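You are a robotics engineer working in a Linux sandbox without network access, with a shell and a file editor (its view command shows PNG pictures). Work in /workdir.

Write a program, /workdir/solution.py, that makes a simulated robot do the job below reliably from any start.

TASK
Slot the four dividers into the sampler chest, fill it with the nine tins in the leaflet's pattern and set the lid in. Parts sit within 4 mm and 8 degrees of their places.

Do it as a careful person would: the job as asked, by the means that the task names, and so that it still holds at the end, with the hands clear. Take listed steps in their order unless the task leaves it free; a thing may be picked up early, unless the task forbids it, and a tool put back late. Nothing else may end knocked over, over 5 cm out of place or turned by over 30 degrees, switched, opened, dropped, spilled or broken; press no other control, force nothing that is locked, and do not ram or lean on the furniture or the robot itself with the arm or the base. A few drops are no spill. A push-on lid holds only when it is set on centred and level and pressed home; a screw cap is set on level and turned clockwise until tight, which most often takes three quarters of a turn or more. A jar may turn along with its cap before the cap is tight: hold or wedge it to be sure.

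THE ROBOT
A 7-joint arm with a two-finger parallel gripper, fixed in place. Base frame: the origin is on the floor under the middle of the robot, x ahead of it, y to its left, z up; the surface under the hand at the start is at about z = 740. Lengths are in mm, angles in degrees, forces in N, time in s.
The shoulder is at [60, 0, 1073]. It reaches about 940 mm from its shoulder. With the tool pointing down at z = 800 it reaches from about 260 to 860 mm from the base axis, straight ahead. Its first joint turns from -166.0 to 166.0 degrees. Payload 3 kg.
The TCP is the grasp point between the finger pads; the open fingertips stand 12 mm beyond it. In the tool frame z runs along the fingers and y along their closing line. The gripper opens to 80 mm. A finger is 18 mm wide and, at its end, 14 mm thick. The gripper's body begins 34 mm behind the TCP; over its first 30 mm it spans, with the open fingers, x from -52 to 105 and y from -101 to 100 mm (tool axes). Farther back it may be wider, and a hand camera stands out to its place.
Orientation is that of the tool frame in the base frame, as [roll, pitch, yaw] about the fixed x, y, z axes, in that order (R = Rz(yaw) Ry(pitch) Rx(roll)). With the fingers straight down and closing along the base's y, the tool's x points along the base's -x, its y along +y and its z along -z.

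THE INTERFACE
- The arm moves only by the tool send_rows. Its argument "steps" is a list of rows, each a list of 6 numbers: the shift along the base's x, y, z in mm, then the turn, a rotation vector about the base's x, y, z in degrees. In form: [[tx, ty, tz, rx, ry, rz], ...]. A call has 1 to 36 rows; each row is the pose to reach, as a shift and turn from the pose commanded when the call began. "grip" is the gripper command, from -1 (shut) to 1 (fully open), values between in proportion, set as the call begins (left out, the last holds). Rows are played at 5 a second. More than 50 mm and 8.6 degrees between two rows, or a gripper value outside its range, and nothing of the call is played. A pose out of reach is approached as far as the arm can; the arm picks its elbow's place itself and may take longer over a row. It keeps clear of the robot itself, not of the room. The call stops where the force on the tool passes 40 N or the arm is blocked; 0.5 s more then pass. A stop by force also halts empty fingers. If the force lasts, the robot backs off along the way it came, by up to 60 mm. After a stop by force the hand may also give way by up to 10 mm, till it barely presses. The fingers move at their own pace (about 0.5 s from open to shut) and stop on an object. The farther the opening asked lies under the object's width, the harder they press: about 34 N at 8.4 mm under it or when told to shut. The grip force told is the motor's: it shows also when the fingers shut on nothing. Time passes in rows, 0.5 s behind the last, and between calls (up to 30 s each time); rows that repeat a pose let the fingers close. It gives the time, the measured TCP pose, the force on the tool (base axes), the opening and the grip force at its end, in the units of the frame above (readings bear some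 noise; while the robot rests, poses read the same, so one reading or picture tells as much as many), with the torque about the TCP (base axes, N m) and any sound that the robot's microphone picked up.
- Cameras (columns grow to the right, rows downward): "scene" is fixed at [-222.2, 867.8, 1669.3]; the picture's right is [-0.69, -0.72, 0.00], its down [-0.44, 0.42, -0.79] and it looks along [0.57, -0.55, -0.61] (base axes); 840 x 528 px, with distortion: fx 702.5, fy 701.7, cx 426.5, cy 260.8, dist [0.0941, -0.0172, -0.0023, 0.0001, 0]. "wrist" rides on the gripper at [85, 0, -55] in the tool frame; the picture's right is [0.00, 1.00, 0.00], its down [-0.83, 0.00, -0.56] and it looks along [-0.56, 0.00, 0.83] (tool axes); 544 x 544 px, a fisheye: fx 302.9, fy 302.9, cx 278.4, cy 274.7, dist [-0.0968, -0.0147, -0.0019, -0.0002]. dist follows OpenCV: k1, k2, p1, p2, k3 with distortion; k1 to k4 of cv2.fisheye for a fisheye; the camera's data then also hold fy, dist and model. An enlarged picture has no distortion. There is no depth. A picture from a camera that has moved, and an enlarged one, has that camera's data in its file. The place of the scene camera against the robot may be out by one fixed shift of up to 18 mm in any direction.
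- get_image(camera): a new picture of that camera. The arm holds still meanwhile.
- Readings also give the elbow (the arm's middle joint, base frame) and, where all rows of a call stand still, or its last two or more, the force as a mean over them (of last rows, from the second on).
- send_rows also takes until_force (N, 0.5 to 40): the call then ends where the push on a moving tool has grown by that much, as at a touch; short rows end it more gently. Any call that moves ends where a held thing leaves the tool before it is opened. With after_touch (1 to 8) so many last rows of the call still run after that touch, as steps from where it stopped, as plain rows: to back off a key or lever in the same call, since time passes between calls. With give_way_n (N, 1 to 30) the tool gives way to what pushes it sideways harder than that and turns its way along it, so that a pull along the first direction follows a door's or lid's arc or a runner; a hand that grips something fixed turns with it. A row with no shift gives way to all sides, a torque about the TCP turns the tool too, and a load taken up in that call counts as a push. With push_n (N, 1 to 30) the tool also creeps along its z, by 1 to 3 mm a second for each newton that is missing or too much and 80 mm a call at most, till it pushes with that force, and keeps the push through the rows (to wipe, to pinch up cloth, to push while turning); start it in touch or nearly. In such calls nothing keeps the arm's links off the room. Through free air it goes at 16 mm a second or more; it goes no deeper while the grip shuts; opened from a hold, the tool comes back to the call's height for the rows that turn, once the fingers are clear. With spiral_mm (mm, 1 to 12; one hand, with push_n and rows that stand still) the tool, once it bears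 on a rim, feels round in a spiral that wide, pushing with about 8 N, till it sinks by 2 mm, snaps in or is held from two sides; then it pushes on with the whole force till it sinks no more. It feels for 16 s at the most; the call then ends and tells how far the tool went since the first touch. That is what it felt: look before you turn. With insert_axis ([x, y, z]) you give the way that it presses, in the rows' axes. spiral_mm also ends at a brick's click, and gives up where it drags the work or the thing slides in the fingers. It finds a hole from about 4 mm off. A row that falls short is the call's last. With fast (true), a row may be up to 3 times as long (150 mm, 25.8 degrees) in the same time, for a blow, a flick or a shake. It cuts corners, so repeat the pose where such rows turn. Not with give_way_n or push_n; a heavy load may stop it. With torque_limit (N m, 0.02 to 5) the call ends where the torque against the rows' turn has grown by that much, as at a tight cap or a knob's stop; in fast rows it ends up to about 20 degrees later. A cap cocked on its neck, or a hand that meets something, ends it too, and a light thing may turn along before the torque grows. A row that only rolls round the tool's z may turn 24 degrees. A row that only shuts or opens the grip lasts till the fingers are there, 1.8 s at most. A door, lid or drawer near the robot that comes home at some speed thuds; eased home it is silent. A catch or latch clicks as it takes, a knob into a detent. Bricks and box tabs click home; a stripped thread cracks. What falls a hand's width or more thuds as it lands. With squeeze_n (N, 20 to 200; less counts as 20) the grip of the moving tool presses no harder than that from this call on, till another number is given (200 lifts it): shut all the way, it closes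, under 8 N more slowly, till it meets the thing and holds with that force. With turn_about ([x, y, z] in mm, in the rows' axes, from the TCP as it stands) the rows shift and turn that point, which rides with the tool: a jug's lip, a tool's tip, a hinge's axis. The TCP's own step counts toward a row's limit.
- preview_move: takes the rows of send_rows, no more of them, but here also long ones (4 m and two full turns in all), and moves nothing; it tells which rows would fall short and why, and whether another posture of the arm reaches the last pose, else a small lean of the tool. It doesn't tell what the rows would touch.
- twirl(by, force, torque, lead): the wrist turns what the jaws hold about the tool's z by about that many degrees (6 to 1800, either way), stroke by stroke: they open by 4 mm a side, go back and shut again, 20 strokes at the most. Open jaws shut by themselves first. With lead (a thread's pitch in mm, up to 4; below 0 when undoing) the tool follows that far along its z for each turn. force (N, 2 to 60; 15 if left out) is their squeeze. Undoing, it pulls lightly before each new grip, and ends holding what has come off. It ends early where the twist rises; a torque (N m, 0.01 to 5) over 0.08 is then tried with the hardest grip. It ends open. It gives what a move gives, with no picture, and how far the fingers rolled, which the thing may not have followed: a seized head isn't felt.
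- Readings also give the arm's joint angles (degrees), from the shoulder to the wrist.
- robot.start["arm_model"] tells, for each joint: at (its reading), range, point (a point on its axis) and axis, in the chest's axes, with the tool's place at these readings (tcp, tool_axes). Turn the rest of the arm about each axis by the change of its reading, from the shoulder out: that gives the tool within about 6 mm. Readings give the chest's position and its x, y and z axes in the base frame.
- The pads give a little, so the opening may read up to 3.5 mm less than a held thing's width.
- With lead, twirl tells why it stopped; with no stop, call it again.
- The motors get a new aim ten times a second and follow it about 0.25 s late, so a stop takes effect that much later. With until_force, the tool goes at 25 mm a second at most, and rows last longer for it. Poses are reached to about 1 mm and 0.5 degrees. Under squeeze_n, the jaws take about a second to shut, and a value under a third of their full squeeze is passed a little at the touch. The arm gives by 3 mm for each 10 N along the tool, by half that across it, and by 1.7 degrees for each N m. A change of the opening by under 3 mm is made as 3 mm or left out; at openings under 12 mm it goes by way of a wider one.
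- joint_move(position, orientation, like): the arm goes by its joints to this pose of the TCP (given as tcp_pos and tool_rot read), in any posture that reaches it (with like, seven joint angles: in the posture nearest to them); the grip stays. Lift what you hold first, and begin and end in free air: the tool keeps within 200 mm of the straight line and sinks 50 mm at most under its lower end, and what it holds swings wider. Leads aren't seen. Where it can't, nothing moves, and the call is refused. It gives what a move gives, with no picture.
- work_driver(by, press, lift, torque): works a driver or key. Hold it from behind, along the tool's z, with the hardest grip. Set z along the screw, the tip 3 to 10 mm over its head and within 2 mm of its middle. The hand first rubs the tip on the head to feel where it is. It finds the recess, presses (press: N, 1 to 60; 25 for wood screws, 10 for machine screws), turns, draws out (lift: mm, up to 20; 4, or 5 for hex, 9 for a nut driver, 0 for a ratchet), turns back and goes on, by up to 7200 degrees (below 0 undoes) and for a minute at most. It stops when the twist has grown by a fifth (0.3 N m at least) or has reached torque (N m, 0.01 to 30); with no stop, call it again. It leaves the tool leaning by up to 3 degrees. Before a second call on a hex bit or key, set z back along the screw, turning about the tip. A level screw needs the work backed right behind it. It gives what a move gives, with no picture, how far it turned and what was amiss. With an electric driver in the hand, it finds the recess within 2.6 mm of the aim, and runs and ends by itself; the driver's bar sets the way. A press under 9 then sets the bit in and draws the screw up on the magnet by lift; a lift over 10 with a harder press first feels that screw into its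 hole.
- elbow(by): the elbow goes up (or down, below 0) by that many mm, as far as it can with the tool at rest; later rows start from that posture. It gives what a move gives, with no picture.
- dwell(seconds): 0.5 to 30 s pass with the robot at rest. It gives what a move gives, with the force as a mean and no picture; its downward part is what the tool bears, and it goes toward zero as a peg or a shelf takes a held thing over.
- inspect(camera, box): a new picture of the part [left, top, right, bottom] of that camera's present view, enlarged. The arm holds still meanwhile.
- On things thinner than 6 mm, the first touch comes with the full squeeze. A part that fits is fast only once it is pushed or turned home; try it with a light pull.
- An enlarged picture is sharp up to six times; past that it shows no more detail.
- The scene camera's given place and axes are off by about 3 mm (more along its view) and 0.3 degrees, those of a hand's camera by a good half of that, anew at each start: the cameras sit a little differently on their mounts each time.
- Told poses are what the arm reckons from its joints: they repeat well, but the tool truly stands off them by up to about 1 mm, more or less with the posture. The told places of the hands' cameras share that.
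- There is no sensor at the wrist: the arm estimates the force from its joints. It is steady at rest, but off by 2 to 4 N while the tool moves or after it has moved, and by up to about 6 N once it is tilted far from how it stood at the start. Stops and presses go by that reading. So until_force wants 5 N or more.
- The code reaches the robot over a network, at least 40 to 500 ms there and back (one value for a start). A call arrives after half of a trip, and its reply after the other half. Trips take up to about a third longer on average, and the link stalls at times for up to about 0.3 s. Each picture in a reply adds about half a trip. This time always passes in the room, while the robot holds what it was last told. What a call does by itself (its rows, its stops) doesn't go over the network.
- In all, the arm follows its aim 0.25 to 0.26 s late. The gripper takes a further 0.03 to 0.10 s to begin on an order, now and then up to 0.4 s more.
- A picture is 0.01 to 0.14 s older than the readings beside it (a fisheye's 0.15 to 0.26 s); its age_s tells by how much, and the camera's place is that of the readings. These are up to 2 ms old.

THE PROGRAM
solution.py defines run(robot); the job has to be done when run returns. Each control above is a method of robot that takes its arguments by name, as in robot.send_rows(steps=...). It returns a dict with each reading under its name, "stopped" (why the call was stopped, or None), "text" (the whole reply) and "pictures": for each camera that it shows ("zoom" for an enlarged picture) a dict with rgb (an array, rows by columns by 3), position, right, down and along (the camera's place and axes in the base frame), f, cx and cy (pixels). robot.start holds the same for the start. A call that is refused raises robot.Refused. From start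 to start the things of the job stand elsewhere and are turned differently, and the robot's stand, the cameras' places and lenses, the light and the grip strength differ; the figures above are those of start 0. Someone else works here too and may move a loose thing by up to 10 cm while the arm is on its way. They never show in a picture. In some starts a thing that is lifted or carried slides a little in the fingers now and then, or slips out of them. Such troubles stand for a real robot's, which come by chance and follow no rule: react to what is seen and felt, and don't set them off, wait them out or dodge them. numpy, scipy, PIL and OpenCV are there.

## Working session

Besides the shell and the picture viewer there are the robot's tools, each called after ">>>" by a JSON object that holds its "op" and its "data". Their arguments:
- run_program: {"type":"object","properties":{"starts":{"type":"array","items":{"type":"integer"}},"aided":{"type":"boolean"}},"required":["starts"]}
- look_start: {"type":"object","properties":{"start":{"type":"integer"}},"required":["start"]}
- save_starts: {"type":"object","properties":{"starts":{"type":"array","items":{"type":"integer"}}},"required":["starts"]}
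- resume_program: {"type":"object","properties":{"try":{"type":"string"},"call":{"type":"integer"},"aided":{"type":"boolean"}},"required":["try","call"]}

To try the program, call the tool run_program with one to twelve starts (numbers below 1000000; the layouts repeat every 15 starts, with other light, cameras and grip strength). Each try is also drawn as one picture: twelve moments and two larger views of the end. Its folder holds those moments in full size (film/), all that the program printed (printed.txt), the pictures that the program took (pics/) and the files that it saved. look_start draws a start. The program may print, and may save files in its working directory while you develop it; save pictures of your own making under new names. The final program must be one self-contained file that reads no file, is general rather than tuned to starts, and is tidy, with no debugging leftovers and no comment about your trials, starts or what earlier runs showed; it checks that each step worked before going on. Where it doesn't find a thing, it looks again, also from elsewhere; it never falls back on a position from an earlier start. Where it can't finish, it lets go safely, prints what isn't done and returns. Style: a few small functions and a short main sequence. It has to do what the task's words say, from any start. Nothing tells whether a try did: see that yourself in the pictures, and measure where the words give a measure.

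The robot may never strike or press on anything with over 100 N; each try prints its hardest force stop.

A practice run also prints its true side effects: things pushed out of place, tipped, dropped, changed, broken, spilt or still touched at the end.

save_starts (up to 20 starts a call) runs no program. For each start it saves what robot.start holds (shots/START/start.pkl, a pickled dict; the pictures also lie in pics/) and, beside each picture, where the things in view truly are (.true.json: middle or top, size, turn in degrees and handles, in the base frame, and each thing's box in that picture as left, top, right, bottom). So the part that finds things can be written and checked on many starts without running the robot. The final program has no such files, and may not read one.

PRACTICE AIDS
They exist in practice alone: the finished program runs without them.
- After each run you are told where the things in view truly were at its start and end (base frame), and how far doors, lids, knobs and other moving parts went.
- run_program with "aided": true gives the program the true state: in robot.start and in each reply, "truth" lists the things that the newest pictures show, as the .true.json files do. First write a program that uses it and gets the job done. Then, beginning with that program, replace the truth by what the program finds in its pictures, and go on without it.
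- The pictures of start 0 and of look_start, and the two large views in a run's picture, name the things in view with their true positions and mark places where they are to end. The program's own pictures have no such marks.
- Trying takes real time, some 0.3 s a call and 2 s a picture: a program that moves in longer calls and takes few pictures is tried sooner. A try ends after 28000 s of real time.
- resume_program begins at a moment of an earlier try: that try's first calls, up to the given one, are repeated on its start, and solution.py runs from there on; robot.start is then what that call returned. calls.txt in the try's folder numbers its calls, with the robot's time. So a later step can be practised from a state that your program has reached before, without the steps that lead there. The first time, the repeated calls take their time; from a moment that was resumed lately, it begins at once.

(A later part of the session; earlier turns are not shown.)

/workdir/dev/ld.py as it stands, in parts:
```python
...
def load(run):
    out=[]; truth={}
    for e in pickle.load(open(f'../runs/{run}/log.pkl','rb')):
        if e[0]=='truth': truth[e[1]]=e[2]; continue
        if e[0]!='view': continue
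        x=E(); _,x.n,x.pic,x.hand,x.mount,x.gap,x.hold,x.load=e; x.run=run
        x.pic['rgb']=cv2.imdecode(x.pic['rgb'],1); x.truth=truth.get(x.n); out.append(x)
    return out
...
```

```bash
cd /workdir/dev; python3 ev.py 013_start70 013_start71 013_start76 | cut -c1-190; cp /tmp/a.png /tmp/b.png;  python3 ev.py 013_start73 013_start74 | cut -c1-190
```

```text
===== 013_start70
#16 install long divider [ 0 23 5 -0 0 0 ]
#33 install long divider [ 0 -23 5 -0 0 0 ]
#39 INJECT [169 656 789 -14 0 -0 ]
#42 pick_up MISHAP it left the fingers | 
#59 FOUND long divider s0.68 l0.47 c [170. 655. 774.] tilt 0 | err [0.1 0.1 0. ] tilt 4
#76 install short divider [-28 0 5 90 0 0 ]
#93 install short divider [28 0 5 90 0 0 ]
#99 INJECT [148 573 804 -14 -0 -0 ]
#102 pick_up MISHAP it left the fingers | 
#119 FOUND short divider s0.52 l0.54 c [148. 574. 777.] tilt 0 | err [ 1.  -0.3  3.5] tilt 0
#151 lower_into MISHAP it catches on its way in | -> [482.0, 556.2, 876.4] [179.9, 0.1, -41.1] F [1.8, -2.0, -3.1] gap 2.5 J [-32 55 -68] 
#162 pick_up MISHAP the fingers shut to 0.0 mm | -> [666.3, 5.1, 784.6] [-179.9, 0.0, -90.2] F [0.4, -2.6, -1.6] gap 21.0 J [-23 32 -73] 
#180 FOUND short divider s0.84 l2.03 c [643.  23. 742.] tilt 90 | err [ 0.7 -0.4  0.5] tilt 90
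#180 pick cost 25 w52 open 70 hold [ 46 11 26 -30 0 -90 ] entry [642 -24 753 -89 30 -0 ] to [ 478 432 811 -131 -90 7 ]
#206 FOUND short divider s0.54 l0.21 c [494. 454. 814.] tilt 90 | err [-0.1 -0.4  2.7] tilt 90
#206 pick cost 12 w3 open 21 hold [-66 0 26 180 52 0 ] entry [ 485 461 879 -132 -37 10] to [668 17 740 90 0 0 ]
#219 locate MISHAP it is not where it stood | -> [668.8, 17.5, 851.9] [179.7, 0.1, 90.0] F [0.4, 0.2, -0.7] gap 80.1 J [ 4 37 88] 
#236 FOUND short divider s0.81 l1.89 c [643.  20. 742.] tilt 90 | err [0.4 0.  0.5] tilt 90
#236 pick cost 25 w52 open 70 hold [-46 -11 26 150 0 -90 ] entry [644 -26 753 -88 30 -0 ] to [477 433 811 48 90 -7 ]
#262 FOUND short divider s0.40 l0.21 c [493. 456. 816.] tilt 90 | err [-1.1  1.   5.4] tilt 90
#262 pick cost 13 w3 open 21 hold [ -63 0 26 -180 90 0 ] entry [484 463 878 51 0 -10] to [408 456 811 -41 90 -7 ]
#289 FOUND short divider s0.69 l0.24 c [429. 439. 812.] tilt 90 | err [0.3 0.3 0.7] tilt 90
#289 pick cost 11 w3 open 21 hold [-46 0 47 -0 -38 0 ] entry [418 458 857 138 51 8] to [668 17 740 90 0 0 ]
#316 install yellow tin [-56 46 5 -0 0 0 ]
#318 pick cost 1 w50 open 68 hold [ 0 0 50 -90 0 0] entry [357 372 790 26 0 0 ] to [ 388 526 745 -131 0 0 ]
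#323 INJECT [370 396 833 131 0 0 ]
#326 track_chest MISHAP it left the fingers | 
#326 lower_into MISHAP it left the fingers | 
#343 FOUND yellow tin s0.82 l0.53 c [373. 402. 769.] tilt 0 | err [ 0.5 -0.3  0. ] tilt 0
#345 pick cost 1 w50 open 68 hold [ 0 0 50 -90 0 0] entry [372 401 790 45 0 -0 ] to [ 388 526 745 -131 0 0 ]
#361 install red tin [ 0 46 5 -0 0 0 ]
#363 pick cost 1 w50 open 68 hold [ 0 0 50 -90 0 0] entry [717 366 790 3 0 0 ] to [ 425 568 745 -131 0 0 ]
#368 INJECT [703 379 832 100 0 0 ]
#371 track_chest MISHAP it left the fingers | 
#371 lower_into MISHAP it left the fingers | 
#388 FOUND red tin s0.74 l0.73 c [703. 380. 769.] tilt 0 | err [ 0.7 -0.6  0. ] tilt 0
#390 pick cost 1 w50 open 68 hold [ 0 0 50 -90 0 0] entry [702 380 790 10 -0 0 ] to [ 425 570 745 -132 0 0 ]
#406 install green tin [56 46 5 -0 0 0 ]
#408 pick cost 0 w40 open 58 hold [ 0 0 50 -0 0 0] entry [781 263 790 2 0 0 ] to [463 610 745 48 0 0 ]
#412 INJECT [781 262 779 2 0 0 ]
#415 pick_up MISHAP it left the fingers | 
#432 FOUND green tin s0.71 l0.81 c [782. 267. 769.] tilt 0 | err [ 0.6 -0.5  0. ] tilt 0
#434 pick cost 0 w40 open 58 hold [ 0 0 50 -0 0 0] entry [774 280 790 1 -0 -0 ] to [461 612 745 48 0 0 ]
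#438 pick_up MISHAP the fingers shut to 0.0 mm | -> [774.4, 280.2, 789.6] [-179.9, -0.2, -177.9] F [-0.5, -1.3, -1.5] gap 58.0 J [ 1 55 18] 
#456 FOUND green tin s0.77 l0.84 c [738. 354. 769.] tilt 0 | err [ 0.2 -1.   0. ] tilt 0
#458 pick cost 1 w40 open 58 hold [ 0 0 50 -0 0 0] entry [737 353 790 -6 0 -0 ] to [460 614 745 48 0 0 ]
===== 013_start71
#16 install long divider [ 0 23 5 -0 0 0 ]
#33 install long divider [ 0 -23 5 -0 0 0 ]
#40 INJECT [151 709 833 -50 0 0 ]
#43 track_chest MISHAP it left the fingers | 
#43 lower_into MISHAP it left the fingers | 
#60 FOUND long divider s0.94 l1.61 c [138. 697. 764.] tilt 90 | err [ 0.5 -0.1  0.5] tilt 90
#60 pick cost 28 w52 open 78 hold [-56 -11 26 150 0 -90 ] entry [175 655 775 -32 30 -0 ] to [364 490 826 34 90 -7 ]
#64 pick_up MISHAP the fingers shut to 1.9 mm | -> [175.5, 655.0, 775.7] [179.7, -30.0, 148.1] F [3.0, 0.2, 0.4] gap 78.1 J [35 29 73] 
#82 FOUND long divider s0.83 l1.99 c [166. 693. 764.] tilt 90 | err [0.6 0.5 0.5] tilt 90
#82 pick cost 38 w52 open 70 hold [-56 -10 26 168 0 -90 ] entry [214 663 774 -30 12 -0 ] to [621 74 741 180 0 -90 ]
#108 FOUND long divider s0.84 l1.90 c [622.  49. 742.] tilt 90 | err [ 0.2 -0.2  0.5] tilt 90
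#108 pick cost 24 w52 open 70 hold [ 56 11 26 -30 0 -90 ] entry [678 49 753 0 30 -0 ] to [ 365 488 826 -145 -90 7 ]
#134 FOUND long divider s0.65 l1.14 c [413. 470. 786.] tilt 89 | err [-0.3 -0.6 -0.5] tilt 90
#134 pick cost 16 w52 open 70 hold [-81 0 26 112 0 -90] entry [371 526 826 125 37 -1] to [305 528 826 -55 90 -7 ]
#160 FOUND long divider s0.52 l0.31 c [321. 508. 826.] tilt 90 | err [-0.3 -0.4 -0.1] tilt 90
#160 pick cost 8 w3 open 21 hold [-56 0 46 180 45 0 ] entry [338 494 881 125 -45 7] to [ 621 48 740 -135 0 0 ]
#172 locate MISHAP it is not where it stood | -> [622.0, 48.6, 851.5] [-179.9, -0.1, -135.1] F [2.8, -0.5, -0.1] gap 80.0 J [-48 46 -8] 
#189 FOUND long divider s0.81 l1.91 c [603.  68. 742.] tilt 90 | err [ 0.2 -0.5  0.5] tilt 90
#189 pick cost 24 w52 open 70 hold [ -56 12 26 -142 0 90 ] entry [643 108 753 44 38 0 ] to [305 529 826 -55 90 -7 ]
#215 FOUND long divider s0.51 l0.34 c [322. 508. 826.] tilt 90 | err [-0.4  0.  -0.1] tilt 90
#215 pick cost 8 w3 open 21 hold [56 0 46 -0 45 0 ] entry [339 495 881 125 -44 7 ] to [621 48 740 45 0 0 ]
#227 locate MISHAP it is not where it stood | -> [621.4, 48.8, 852.4] [179.9, -0.3, -135.1] F [2.7, -1.4, 1.8] gap 79.7 J [-38 41 -14] 
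#244 FOUND long divider s0.82 l1.79 c [642.  31. 742.] tilt 90 | err [-0.1 -0.4  0.5] tilt 90
#244 pick cost 24 w52 open 70 hold [-56 -11 26 150 0 -90 ] entry [680 72 753 47 30 -0 ] to [364 491 826 34 90 -7 ]
#270 FOUND long divider s0.52 l0.23 c [385. 508. 827.] tilt 90 | err [-0.8 -1.   0.7] tilt 90
#270 pick cost 11 w3 open 21 hold [81 0 26 -0 45 0 ] entry [ 379 516 907 -144 -45 7] to [621 48 740 -45 0 0 ]
#283 locate MISHAP it is not where it stood | -> [621.6, 49.0, 851.6] [-179.9, 0.2, 134.9] F [2.5, 0.5, -0.4] gap 79.7 J [-30 37 70] 
#332 find_again MISHAP it is not to be found | -> [749.8, 138.8, 1194.2] [-180.0, 0.2, 124.2] F [0.6, -0.9, 0.9] gap 79.7 J [-1 93 67] 
===== 013_start76
#20 install long divider [ 0 23 5 -0 0 0 ]
#37 install long divider [ 0 -23 5 -0 0 0 ]
#54 install short divider [-28 0 5 90 0 0 ]
#60 INJECT [180 667 775 -34 -0 0 ]
#63 pick_up MISHAP it left the fingers | 
#80 FOUND short divider s0.68 l0.51 c [183. 665. 774.] tilt 0 | err [0.1 0.1 0. ] tilt 0
#97 install short divider [28 0 5 90 0 0 ]
#99 pick cost 4 w3 open 21 hold [ 46 0 44 180 0 0 ] entry [196 607 792 145 0 0 ] to [559 629 745 -58 0 0 ]
#103 INJECT [158 632 832 -34 0 0 ]
#106 track_chest MISHAP it left the fingers | 
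#106 lower_into MISHAP it left the fingers | 
#123 FOUND short divider s0.81 l2.11 c [132. 587. 742.] tilt 90 | err [-0.2 -0.3  0.5] tilt 90
#123 pick cost 50 w52 open 78 hold [ 62 -9 26 -180 0 -90 ] entry [185 554 750 133 0 -0 ] to [666 67 741 -90 0 -90 ]
#149 FOUND short divider s0.80 l1.92 c [687.  73. 742.] tilt 90 | err [0.2 0.1 0.5] tilt 90
#149 pick cost 33 w52 open 70 hold [ -46 12 26 -142 0 90 ] entry [692 26 753 -83 38 0 ] to [ 633 578 811 -148 90 7 ]
#175 FOUND short divider s0.41 l0.29 c [609. 568. 815.] tilt 90 | err [-1.2 -0.8  4.6] tilt 90
#175 pick cost 17 w3 open 21 hold [ -65 0 26 -180 102 0 ] entry [ 600 581 877 -146 11 13] to [461 553 811 -58 90 -7 ]
#202 FOUND short divider s0.43 l0.25 c [476. 530. 813.] tilt 90 | err [ 0.3 -0.6  2.3] tilt 90
#202 pick cost 15 w3 open 21 hold [ 46 0 47 180 -38 0 ] entry [471 552 859 122 52 9] to [692 67 740 -90 0 0 ]
#214 locate MISHAP it is not where it stood | -> [693.5, 67.7, 852.5] [179.8, -0.1, -90.4] F [-0.3, 1.6, 1.1] gap 79.9 J [ -3 40 -81] 
#231 FOUND short divider s0.85 l1.91 c [719.  68. 742.] tilt 90 | err [-0.1 -0.6  0.5] tilt 90
#231 pick cost 33 w52 open 70 hold [ -46 12 26 -142 0 90 ] entry [719 21 753 -89 38 0 ] to [ 631 580 811 -148 90 7 ]
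#257 FOUND short divider s0.57 l0.23 c [606. 566. 811.] tilt 90 | err [-0.2 -0.7  0.3] tilt 90
#257 pick cost 17 w3 open 21 hold [-65 0 26 180 78 0 ] entry [600 574 875 31 -12 -8] to [460 554 811 -58 90 -7 ]
#284 FOUND short divider s0.59 l0.26 c [475. 534. 812.] tilt 90 | err [-0.1 -0.1  1. ] tilt 90
#284 pick cost 12 w3 open 21 hold [46 0 47 -0 38 0 ] entry [490 518 858 121 -52 6] to [692 67 740 -90 0 0 ]
#296 pick cost 4 w3 open 21 hold [ 46 0 44 180 0 0 ] entry [693 22 784 89 0 0 ] to [558 630 745 -58 0 0 ]
#311 install yellow tin [-56 46 5 -0 0 0 ]
#313 pick cost 1 w40 open 58 hold [ 0 0 50 -0 0 0] entry [484 298 790 19 0 0 ] to [461 626 745 31 0 0 ]
#317 INJECT [483 298 806 19 0 0 ]
#320 pick_up MISHAP it left the fingers | 
#337 FOUND yellow tin s0.80 l0.38 c [483. 299. 769.] tilt 0 | err [ 0.4 -0.3  0. ] tilt 0
#339 pick cost 1 w40 open 58 hold [ 0 0 50 180 0 0] entry [483 298 790 19 -0 -0 ] to [ 461 626 745 -148 0 0 ]
#355 install red tin [ 0 46 5 -0 0 0 ]
#357 pick cost 2 w40 open 58 hold [ 0 0 51 -0 12 0 ] entry [628 314 791 46 12 0 ] to [ 509 655 745 -148 0 0 ]
#361 INJECT [628 315 792 46 0 0 ]
#364 pick_up MISHAP it left the fingers | 
#381 FOUND red tin s0.81 l0.74 c [628. 316. 769.] tilt 0 | err [-0.1 -0.9  0. ] tilt 0
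#383 pick cost 2 w40 open 58 hold [ 0 0 51 -0 12 0 ] entry [627 316 791 46 12 -0 ] to [ 508 658 745 -148 0 0 ]
#420 install green tin [56 46 5 -0 0 0 ]
#422 pick cost 4 w40 open 58 hold [ 0 0 52 -0 22 0 ] entry [411 403 792 40 22 0 ] to [ 558 685 745 -148 0 0 ]
#427 INJECT [416 411 832 48 -0 -0]
#430 track_chest MISHAP it left the fingers | 
#430 lower_into MISHAP it left the fingers | 
#447 FOUND green tin s0.78 l0.72 c [418. 414. 769.] tilt 0 | err [ 0.7 -0.9  0. ] tilt 0
#449 pick cost 4 w40 open 58 hold [ 0 0 52 180 22 0 ] entry [417 414 792 50 22 -0 ] to [558 685 745 31 0 0 ]
#451 pick_up MISHAP the hand met something on its way down | -> [418.0, 415.4, 809.6] [179.7, -22.2, -129.2] F [0.7, 1.2, 1.1] gap 58.1 J [-17 61 10] stopped in row 10: TOUCH 
#469 FOUND green tin s0.77 l0.78 c [367. 420. 769.] tilt 0 | err [-0.1 -0.3  0. ] tilt 0
#471 pick cost 4 w40 open 58 hold [ 0 0 52 -0 22 0 ] entry [366 420 792 47 22 -0 ] to [ 558 685 745 -148 0 0 ]
===== 013_start73
#16 install long divider [ 0 23 5 -0 0 0 ]
#22 INJECT [ 32 682 817 -45 0 0 ]
#25 pick_up MISHAP it left the fingers | 
#42 FOUND long divider s0.68 l0.56 c [ 32. 683. 774.] tilt 0 | err [ 0.7 -0.2  0. ] tilt 0
#59 install long divider [ 0 -23 5 -0 0 0 ]
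#65 INJECT [ 2 653 831 -45 0 0 ]
#68 track_chest MISHAP it left the fingers | 
#68 lower_into MISHAP it left the fingers | 
#85 FOUND long divider s0.91 l1.94 c [110. 618. 752.] tilt 114 | err [ 0.4 -0.4 -1.4] tilt 117
#85 pick cost 30 w52 open 78 hold [ 0 -11 26 150 0 -90 ] entry [112 617 763 98 30 8] to [325 458 826 151 90 -7 ]
#90 pick_up MISHAP the fingers shut to 0.0 mm | -> [112.5, 618.8, 764.7] [170.4, -29.6, -76.5] F [-0.7, 0.6, 2.6] gap 77.4 J [ -5 79 -12] 
#108 FOUND long divider s0.86 l1.94 c [154. 626. 742.] tilt 90 | err [ 0.4 -1.3  0.5] tilt 90
#108 pick cost 32 w52 open 80 hold [ 0 11 26 -30 0 -90 ] entry [154 625 753 71 30 -0 ] to [326 458 826 -28 -90 7 ]
#112 pick_up MISHAP the fingers shut to 0.0 mm | -> [157.5, 627.2, 757.4] [179.8, -30.0, -108.8] F [0.1, -0.2, -0.7] gap 79.6 J [ 0 79 8] [('stops so far', '1, the hardest at 42 N')]
#130 FOUND long divider s0.86 l1.88 c [144. 633. 742.] tilt 90 | err [ 0.7 -0.8  0.5] tilt 90
#130 pick cost 33 w52 open 78 hold [ 0 -11 26 150 0 -90 ] entry [143 633 753 76 30 -0 ] to [325 458 826 151 90 -7 ]
#155 FOUND long divider s0.68 l0.18 c [305. 468. 825.] tilt 90 | err [ 0.3 -0.6 -0.6] tilt 90
#155 pick cost 13 w3 open 21 hold [-56 0 47 -0 -38 0 ] entry [282 470 881 151 52 -9] to [127 571 740 -90 0 0 ]
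#182 install short divider [-28 0 5 90 0 0 ]
#188 INJECT [-25 626 803 -45 -0 -0 ]
#191 pick_up MISHAP it left the fingers | 
#208 FOUND short divider s0.75 l0.47 c [-26. 626. 774.] tilt 0 | err [ 1.1 -0.1  0. ] tilt 2
#225 install short divider [28 0 5 90 0 0 ]
#231 INJECT [-57 594 831 -45 0 -0 ]
#234 track_chest MISHAP it left the fingers | 
#234 lower_into MISHAP it left the fingers | 
#251 FOUND short divider s0.77 l2.09 c [-21. 610. 764.] tilt 90 | err [ 1.  -0.4  0.5] tilt 90
#251 pick cost 23 w52 open 70 hold [ 46 12 26 -38 0 -90 ] entry [-54 642 775 135 38 -0 ] to [ 301 383 811 -118 -90 7 ]
#277 FOUND short divider s0.61 l0.19 c [312. 408. 815.] tilt 90 | err [ 1.4 -0.7  2.8] tilt 90
#277 pick cost 14 w3 open 21 hold [63 0 26 -0 90 0 ] entry [306 411 877 60 -0 -5] to [244 505 811 151 -90 -7 ]
#304 FOUND short divider s0.66 l0.22 c [268. 492. 812.] tilt 90 | err [ 0.8 -1.2  0.8] tilt 90
#304 pick cost 14 w3 open 21 hold [ 46 0 47 180 -38 0 ] entry [245 495 857 151 51 -9] to [127 571 740 90 0 0 ]
#316 locate MISHAP it is not where it stood | -> [127.7, 572.1, 851.8] [179.9, -0.1, -90.0] F [0.3, 0.2, 0.5] gap 79.6 J [-26 38 11] [('stops so far', '1, the hardest at 42 N')]
#333 FOUND short divider s0.85 l1.80 c [101. 567. 742.] tilt 90 | err [ 1.1 -0.6  0.5] tilt 90
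#333 pick cost 36 w52 open 70 hold [ 0 -10 26 12 0 90 ] entry [101 567 752 87 12 0 ] to [199 686 741 180 0 -90 ]
#359 FOUND short divider s0.86 l1.79 c [200. 661. 742.] tilt 90 | err [0.8 0.1 0.5] tilt 90
#359 pick cost 25 w52 open 70 hold [ 0 -11 26 30 0 90 ] entry [ 199 661 753 -179 30 0 ] to [278 483 811 151 -90 -7 ]
#385 FOUND short divider s0.61 l0.23 c [301. 472. 812.] tilt 90 | err [ 0.7 -1.4  0.6] tilt 90
#385 pick cost 10 w3 open 21 hold [-46 0 47 180 38 0 ] entry [315 455 857 151 -51 -8] to [182 645 740 -0 0 0 ]
#397 locate MISHAP it is not where it stood | -> [182.0, 646.5, 852.1] [180.0, 0.0, -179.7] F [-1.2, 0.3, -0.6] gap 80.0 J [12 43 71] [('stops so far', '1, the hardest at 42 N')]
#414 FOUND short divider s0.86 l1.94 c [185. 673. 742.] tilt 90 | err [ 1.3 -0.5  0.5] tilt 90
#414 pick cost 28 w52 open 78 hold [ 0 -11 26 30 0 90 ] entry [185 672 753 -15 30 0 ] to [278 483 811 151 -90 -7 ]
#441 FOUND short divider s0.56 l0.19 c [305. 471. 814.] tilt 90 | err [1.  0.7 3.2] tilt 90
#441 pick cost 10 w3 open 21 hold [-46 0 47 180 38 0 ] entry [320 455 860 151 -51 -7] to [182 645 740 -0 0 0 ]
#453 locate MISHAP it is not where it stood | -> [181.9, 646.0, 851.9] [179.9, 0.2, 179.9] F [0.9, -0.4, 0.8] gap 80.0 J [38 50 56] [('stops so far', '1, the hardest at 42 N')]
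#470 FOUND short divider s0.86 l1.78 c [187. 618. 742.] tilt 90 | err [ 1.3 -0.8  0.5] tilt 90
#470 pick cost 28 w52 open 78 hold [ 0 -11 26 30 0 90 ] entry [187 618 753 164 30 0 ] to [279 484 811 151 -90 -7 ]
#496 FOUND short divider s0.57 l0.19 c [302. 472. 814.] tilt 90 | err [0.9 0.3 3. ] tilt 90
#496 pick cost 10 w3 open 21 hold [-46 0 47 180 38 0 ] entry [317 456 860 151 -51 -7] to [182 645 740 -0 0 0 ]
===== 013_start74
#16 install long divider [ 0 23 5 -0 0 0 ]
#22 INJECT [127 718 804 -31 0 0 ]
#25 pick_up MISHAP it left the fingers | 
#42 FOUND long divider s0.65 l0.57 c [128. 719. 774.] tilt 0 | err [ 0.1 -0.2  0. ] tilt 1
#59 install long divider [ 0 -23 5 -0 0 0 ]
#76 install short divider [-28 0 5 90 0 0 ]
#82 INJECT [ 84 648 818 -31 0 0 ]
#85 pick_up MISHAP it left the fingers | 
#102 FOUND short divider s0.81 l0.62 c [ 87. 651. 774.] tilt 0 | err [0.7 0.1 0. ] tilt 5
#119 install short divider [28 0 5 90 0 0 ]
#126 INJECT [ 92 627 833 -38 0 -0 ]
#129 track_chest MISHAP it left the fingers | 
#129 lower_into MISHAP it left the fingers | 
#146 FOUND short divider s0.78 l1.88 c [113. 653. 764.] tilt 90 | err [0.6 0.5 0.5] tilt 90
#146 pick cost 28 w52 open 70 hold [ 46 11 26 -30 0 -90 ] entry [ 76 682 775 141 30 0 ] to [ 455 486 811 -141 -90 7 ]
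#172 FOUND short divider s0.65 l0.27 c [474. 504. 811.] tilt 90 | err [-0.2 -0.5  0.2] tilt 90
#172 pick cost 13 w52 open 70 hold [-63 0 26 90 0 -90 ] entry [466 513 873 128 10 -0] to [392 541 811 -50 90 -7 ]
#198 FOUND short divider s0.59 l0.19 c [410. 521. 812.] tilt 90 | err [0.1 0.5 0.5] tilt 90
#198 pick cost 9 w3 open 21 hold [-46 0 47 180 38 0 ] entry [428 509 857 128 -52 7 ] to [160 457 740 -0 0 0 ]
#210 locate MISHAP it is not where it stood | -> [160.6, 457.0, 852.1] [-179.8, 0.0, -179.9] F [1.0, -0.6, 0.6] gap 79.8 J [-12 26 86] 
#227 FOUND short divider s0.86 l1.92 c [162. 485. 742.] tilt 90 | err [ 0.6 -0.2  0.5] tilt 90
#227 pick cost 30 w52 open 70 hold [ 46 11 26 -30 0 -90 ] entry [ 114 484 753 -179 30 -0 ] to [ 455 488 811 -140 -90 7 ]
#253 FOUND short divider s0.56 l0.22 c [476. 506. 811.] tilt 89 | err [-0.3  0.3 -0.2] tilt 90
#253 pick cost 13 w52 open 70 hold [ 63 0 26 -90 0 -90 ] entry [468 514 873 129 9 -0] to [393 542 811 129 -90 7 ]
#279 FOUND short divider s0.61 l0.23 c [410. 523. 812.] tilt 90 | err [ 0.1 -0.   0.7] tilt 90
#279 pick cost 9 w3 open 21 hold [-46 0 47 180 38 0 ] entry [428 510 857 129 -52 7] to [160 457 740 -0 0 0 ]
#295 pick_up MISHAP the fingers shut to 0.0 mm | -> [157.6, 455.6, 784.0] [-179.9, -0.2, 179.7] F [2.5, -0.7, -0.4] gap 21.0 J [-6 16 82] 
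#313 FOUND short divider s0.84 l1.92 c [162. 430. 742.] tilt 90 | err [ 0.3 -0.6  0.5] tilt 90
#313 pick cost 30 w52 open 70 hold [ 0 -11 26 150 0 -90 ] entry [162 430 753 -0 30 0 ] to [456 488 811 39 90 -7 ]
#339 FOUND short divider s0.58 l0.21 c [475. 506. 811.] tilt 90 | err [ 0.  -0.4  0.1] tilt 90
#339 pick cost 13 w52 open 70 hold [-63 0 26 90 0 -90 ] entry [468 512 873 128 8 -0] to [393 542 811 -50 90 -7 ]
#365 FOUND short divider s0.43 l0.27 c [411. 522. 816.] tilt 90 | err [ 0.1 -0.3  4.7] tilt 90
#365 pick cost 12 w3 open 21 hold [-46 0 47 -0 -38 0 ] entry [402 541 861 130 52 7] to [262 392 740 135 0 0 ]
#405 lower_into MISHAP it catches on its way in | -> [465.6, 580.1, 877.5] [179.7, 0.4, -140.6] F [-0.2, -0.5, -0.5] gap 3.0 J [ 0 50 15] 
#440 lower_into MISHAP it catches on its way in | -> [465.6, 580.1, 875.8] [179.8, -0.2, -139.8] F [1.5, -0.7, -1.5] gap 2.7 J [ 0 51 14] 
```

```bash
cd /workdir; grep -A8 "^  #108 " runs/013_start73/trace.txt | cut -c1-250; grep "^  #11[01] " runs/013_start73/trace.txt | cut -c1-330; echo; sed -n '/^  #374 /,/^  #393 /p' runs/013_start74/trace.txt | grep -v "inspect\|get_image" | sed 's/  */ /g' | cut -c1-200; cd dev; python3 - <<'EOF'
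from ld import *
L=load('013_start74')
for x in L:
    if 374<x.n<392: print(x.n,[(t['name'],t['centre'],t.get('tilt'),t.get('turn')) for t in x.truth if 'short' in t['name'] or t['name']=='sampler chest'])
print(L[0].truth[0])
EOF
```

```text
  #108 inspect [161, 170, 390, 280]
    fit = [128.91 620.67 741.11 -81.88  -3.03 -88.54] 0.86
    best_of 1 = [128.91 620.67 741.11 -81.88  -3.03 -88.54] 0.86 1.64
    fit = [180.41 630.83 741.46 -74.84  -3.98  88.79] 0.64
    fit = [180.41 630.83 741.46 105.14   3.96 -88.79] 0.64
    fit = [128.91 620.67 741.15  98.05   3.1   88.58] 0.86
    fit = [128.91 620.67 741.15 -81.94  -3.1  -88.58] 0.86
    best_of 4 = [128.91 620.67 741.15  98.05   3.1   88.58] 0.86 1.94
    -> long divider[128.9  620.67 741.5   98.05   3.1   90.  ]
  #110 t298.9 19rows {'until_force': 10} -> [154.4, 625.7, 754.5] [-179.9, -30.1, -109.1] F [0.3, -1.2, 5.4] gap 80.0 J [ 0 79  9]  
  #111 t300.5 1rows {'grip': -1.0} -> [157.3, 626.5, 757.6] [179.8, -30.0, -108.7] F [-0.5, 0.4, 0.9] gap 0.0 J [ 0 79  8] stopped in row 1: the force on the tool passed its limit at 42 N (the readings are from after the stop); the commanded pose is now the measured one [('stops so far', '1, the hardest at 42 N')]

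 #374 t956.4 2rows {} -> [295.1, 360.2, 811.4] [-179.9, 37.5, -45.2] F [0.5, 0.9, -0.8] gap 14.1 J [ 64 36 -146] 
 #375 t958.0 4rows {} -> [294.9, 359.6, 869.0] [-179.9, 37.5, -45.3] F [2.0, -0.6, -1.1] gap 14.1 J [ 59 42 -138] 
locate short divider[262.12 392.87 740. 135. 0. 0. ] 135.00
 #376 t960.2 7rows {'grip': 1} -> [262.5, 392.9, 851.8] [179.8, 0.2, -45.0] F [0.9, -2.2, -0.7] gap 79.8 J [ -3 24 -70] 
 match = [260. 395.7 740. 135. 0. 0. ] 0.78
 fit = [259.87 395.91 739.59 134.62 0. 0. ] 0.97
 -> short divider[259.87 395.91 740. 134.62 0. 0. ]
pick_up short divider[259.87 395.91 740. 134.62 0. 0. ] MOVE cost 2.2 w3 open 21 hold [ 0. 0. 44. -0. 0. 0.] entry [259.87 395.91 784. 134.62 0. 0. ] to [464.41 581.42 745. 39.27 0. 0. ]
 #378 t961.8 2rows {'grip': np.float64(-0.475)} -> [260.0, 395.9, 843.1] [179.9, 0.3, -45.3] F [0.6, -1.9, -0.6] gap 21.0 J [ -4 22 -68] 
 #379 t965.0 12rows {'until_force': 10} -> [260.1, 395.7, 784.4] [179.9, 0.3, -45.3] F [0.4, -0.7, -1.0] gap 21.0 J [-10 14 -64] 
 #380 t966.1 1rows {'grip': -1.0} -> [260.0, 395.7, 784.2] [179.9, 0.3, -45.3] F [0.3, -0.6, -1.1] gap 2.7 J [-10 14 -64] 
 #381 t968.3 7rows {} -> [259.8, 395.1, 876.1] [179.8, 0.3, -45.3] F [1.1, -0.2, -2.5] gap 2.7 J [ -1 28 -70] 
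lower_into [28.25 0. 5. 90. 0. 0. ]
track_chest 39.35
 #382 t971.9 14rows {} -> [469.9, 622.9, 900.1] [-180.0, 0.1, -140.7] F [-0.2, -0.7, -0.3] gap 2.7 J [ 2 59 15] 
 fit = [446.58 603.08 740.04 -50.7 0. 0. ] 0.81
 #384 t973.6 3rows {} -> [463.7, 581.0, 876.1] [179.9, 0.1, -140.6] F [0.6, -0.3, -0.7] gap 2.7 J [ 2 51 14] 
 #385 t974.8 1rows {} -> [464.7, 581.1, 865.9] [179.9, 0.1, -140.6] F [1.1, -1.4, -0.7] gap 2.7 J [ 2 50 14] 
 #386 t979.7 27rows {'until_force': 10} -> [464.2, 581.3, 814.9] [179.9, 0.1, -140.6] F [0.8, -1.2, 1.4] gap 2.7 J [ 2 45 14] stopped in row 21: TOUCH 
 #387 t981.4 5rows {} -> [464.1, 581.2, 877.0] [179.9, 0.2, -140.6] F [0.9, -0.1, -0.4] gap 2.7 J [ 2 51 14] 
track_chest 39.37
 #388 t982.8 3rows {} -> [469.5, 621.3, 899.6] [179.9, 0.2, -140.6] F [0.6, 0.0, -0.7] gap 2.7 J [ 1 58 16] 
 fit = [446.54 603.24 740.39 -50.66 0. 0. ] 0.79
 #390 t984.6 3rows {} -> [464.6, 580.4, 875.6] [179.9, 0.2, -140.6] F [2.0, 0.4, -1.4] gap 2.7 J [ 1 50 14] 
 #391 t985.6 1rows {} -> [464.5, 581.4, 866.1] [179.9, 0.3, -140.6] F [1.9, -0.3, -0.9] gap 2.7 J [ 1 50 14] 
 #392 t990.5 27rows {'until_force': 10} -> [464.8, 581.3, 814.9] [179.9, 0.2, -140.6] F [1.0, -1.5, 0.0] gap 2.7 J [ 1 45 14] stopped in row 21: TOUCH 
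 #393 t992.3 5rows {} -> [464.5, 580.9, 875.6] [179.9, 0.2, -140.6] F [1.1, -1.6, 0.2] gap 2.7 J [ 1 50 15] 
377 [('sampler chest', [447.0, 603.0, 776.0], 0, None), ('short divider', [259.0, 396.0, 766.0], 179, None), ('short divider', [429.0, 625.0, 771.0], 0, None)]
383 [('sampler chest', [447.0, 603.0, 776.0], 0, None), ('short divider', [471.0, 623.0, 882.0], 180, None), ('short divider', [429.0, 625.0, 771.0], 0, None)]
389 [('sampler chest', [447.0, 603.0, 776.0], 0, None), ('short divider', [470.0, 622.0, 881.0], 180, None), ('short divider', [429.0, 625.0, 771.0], 0, None)]
{'name': 'sampler chest', 'centre': [446.0, 602.0, 776.0], 'size': [185.0, 155.0, 72.0], 'yaw': 129.0, 'tilt': 0, 'foot_top_z': [740.0, 812.0]}
```

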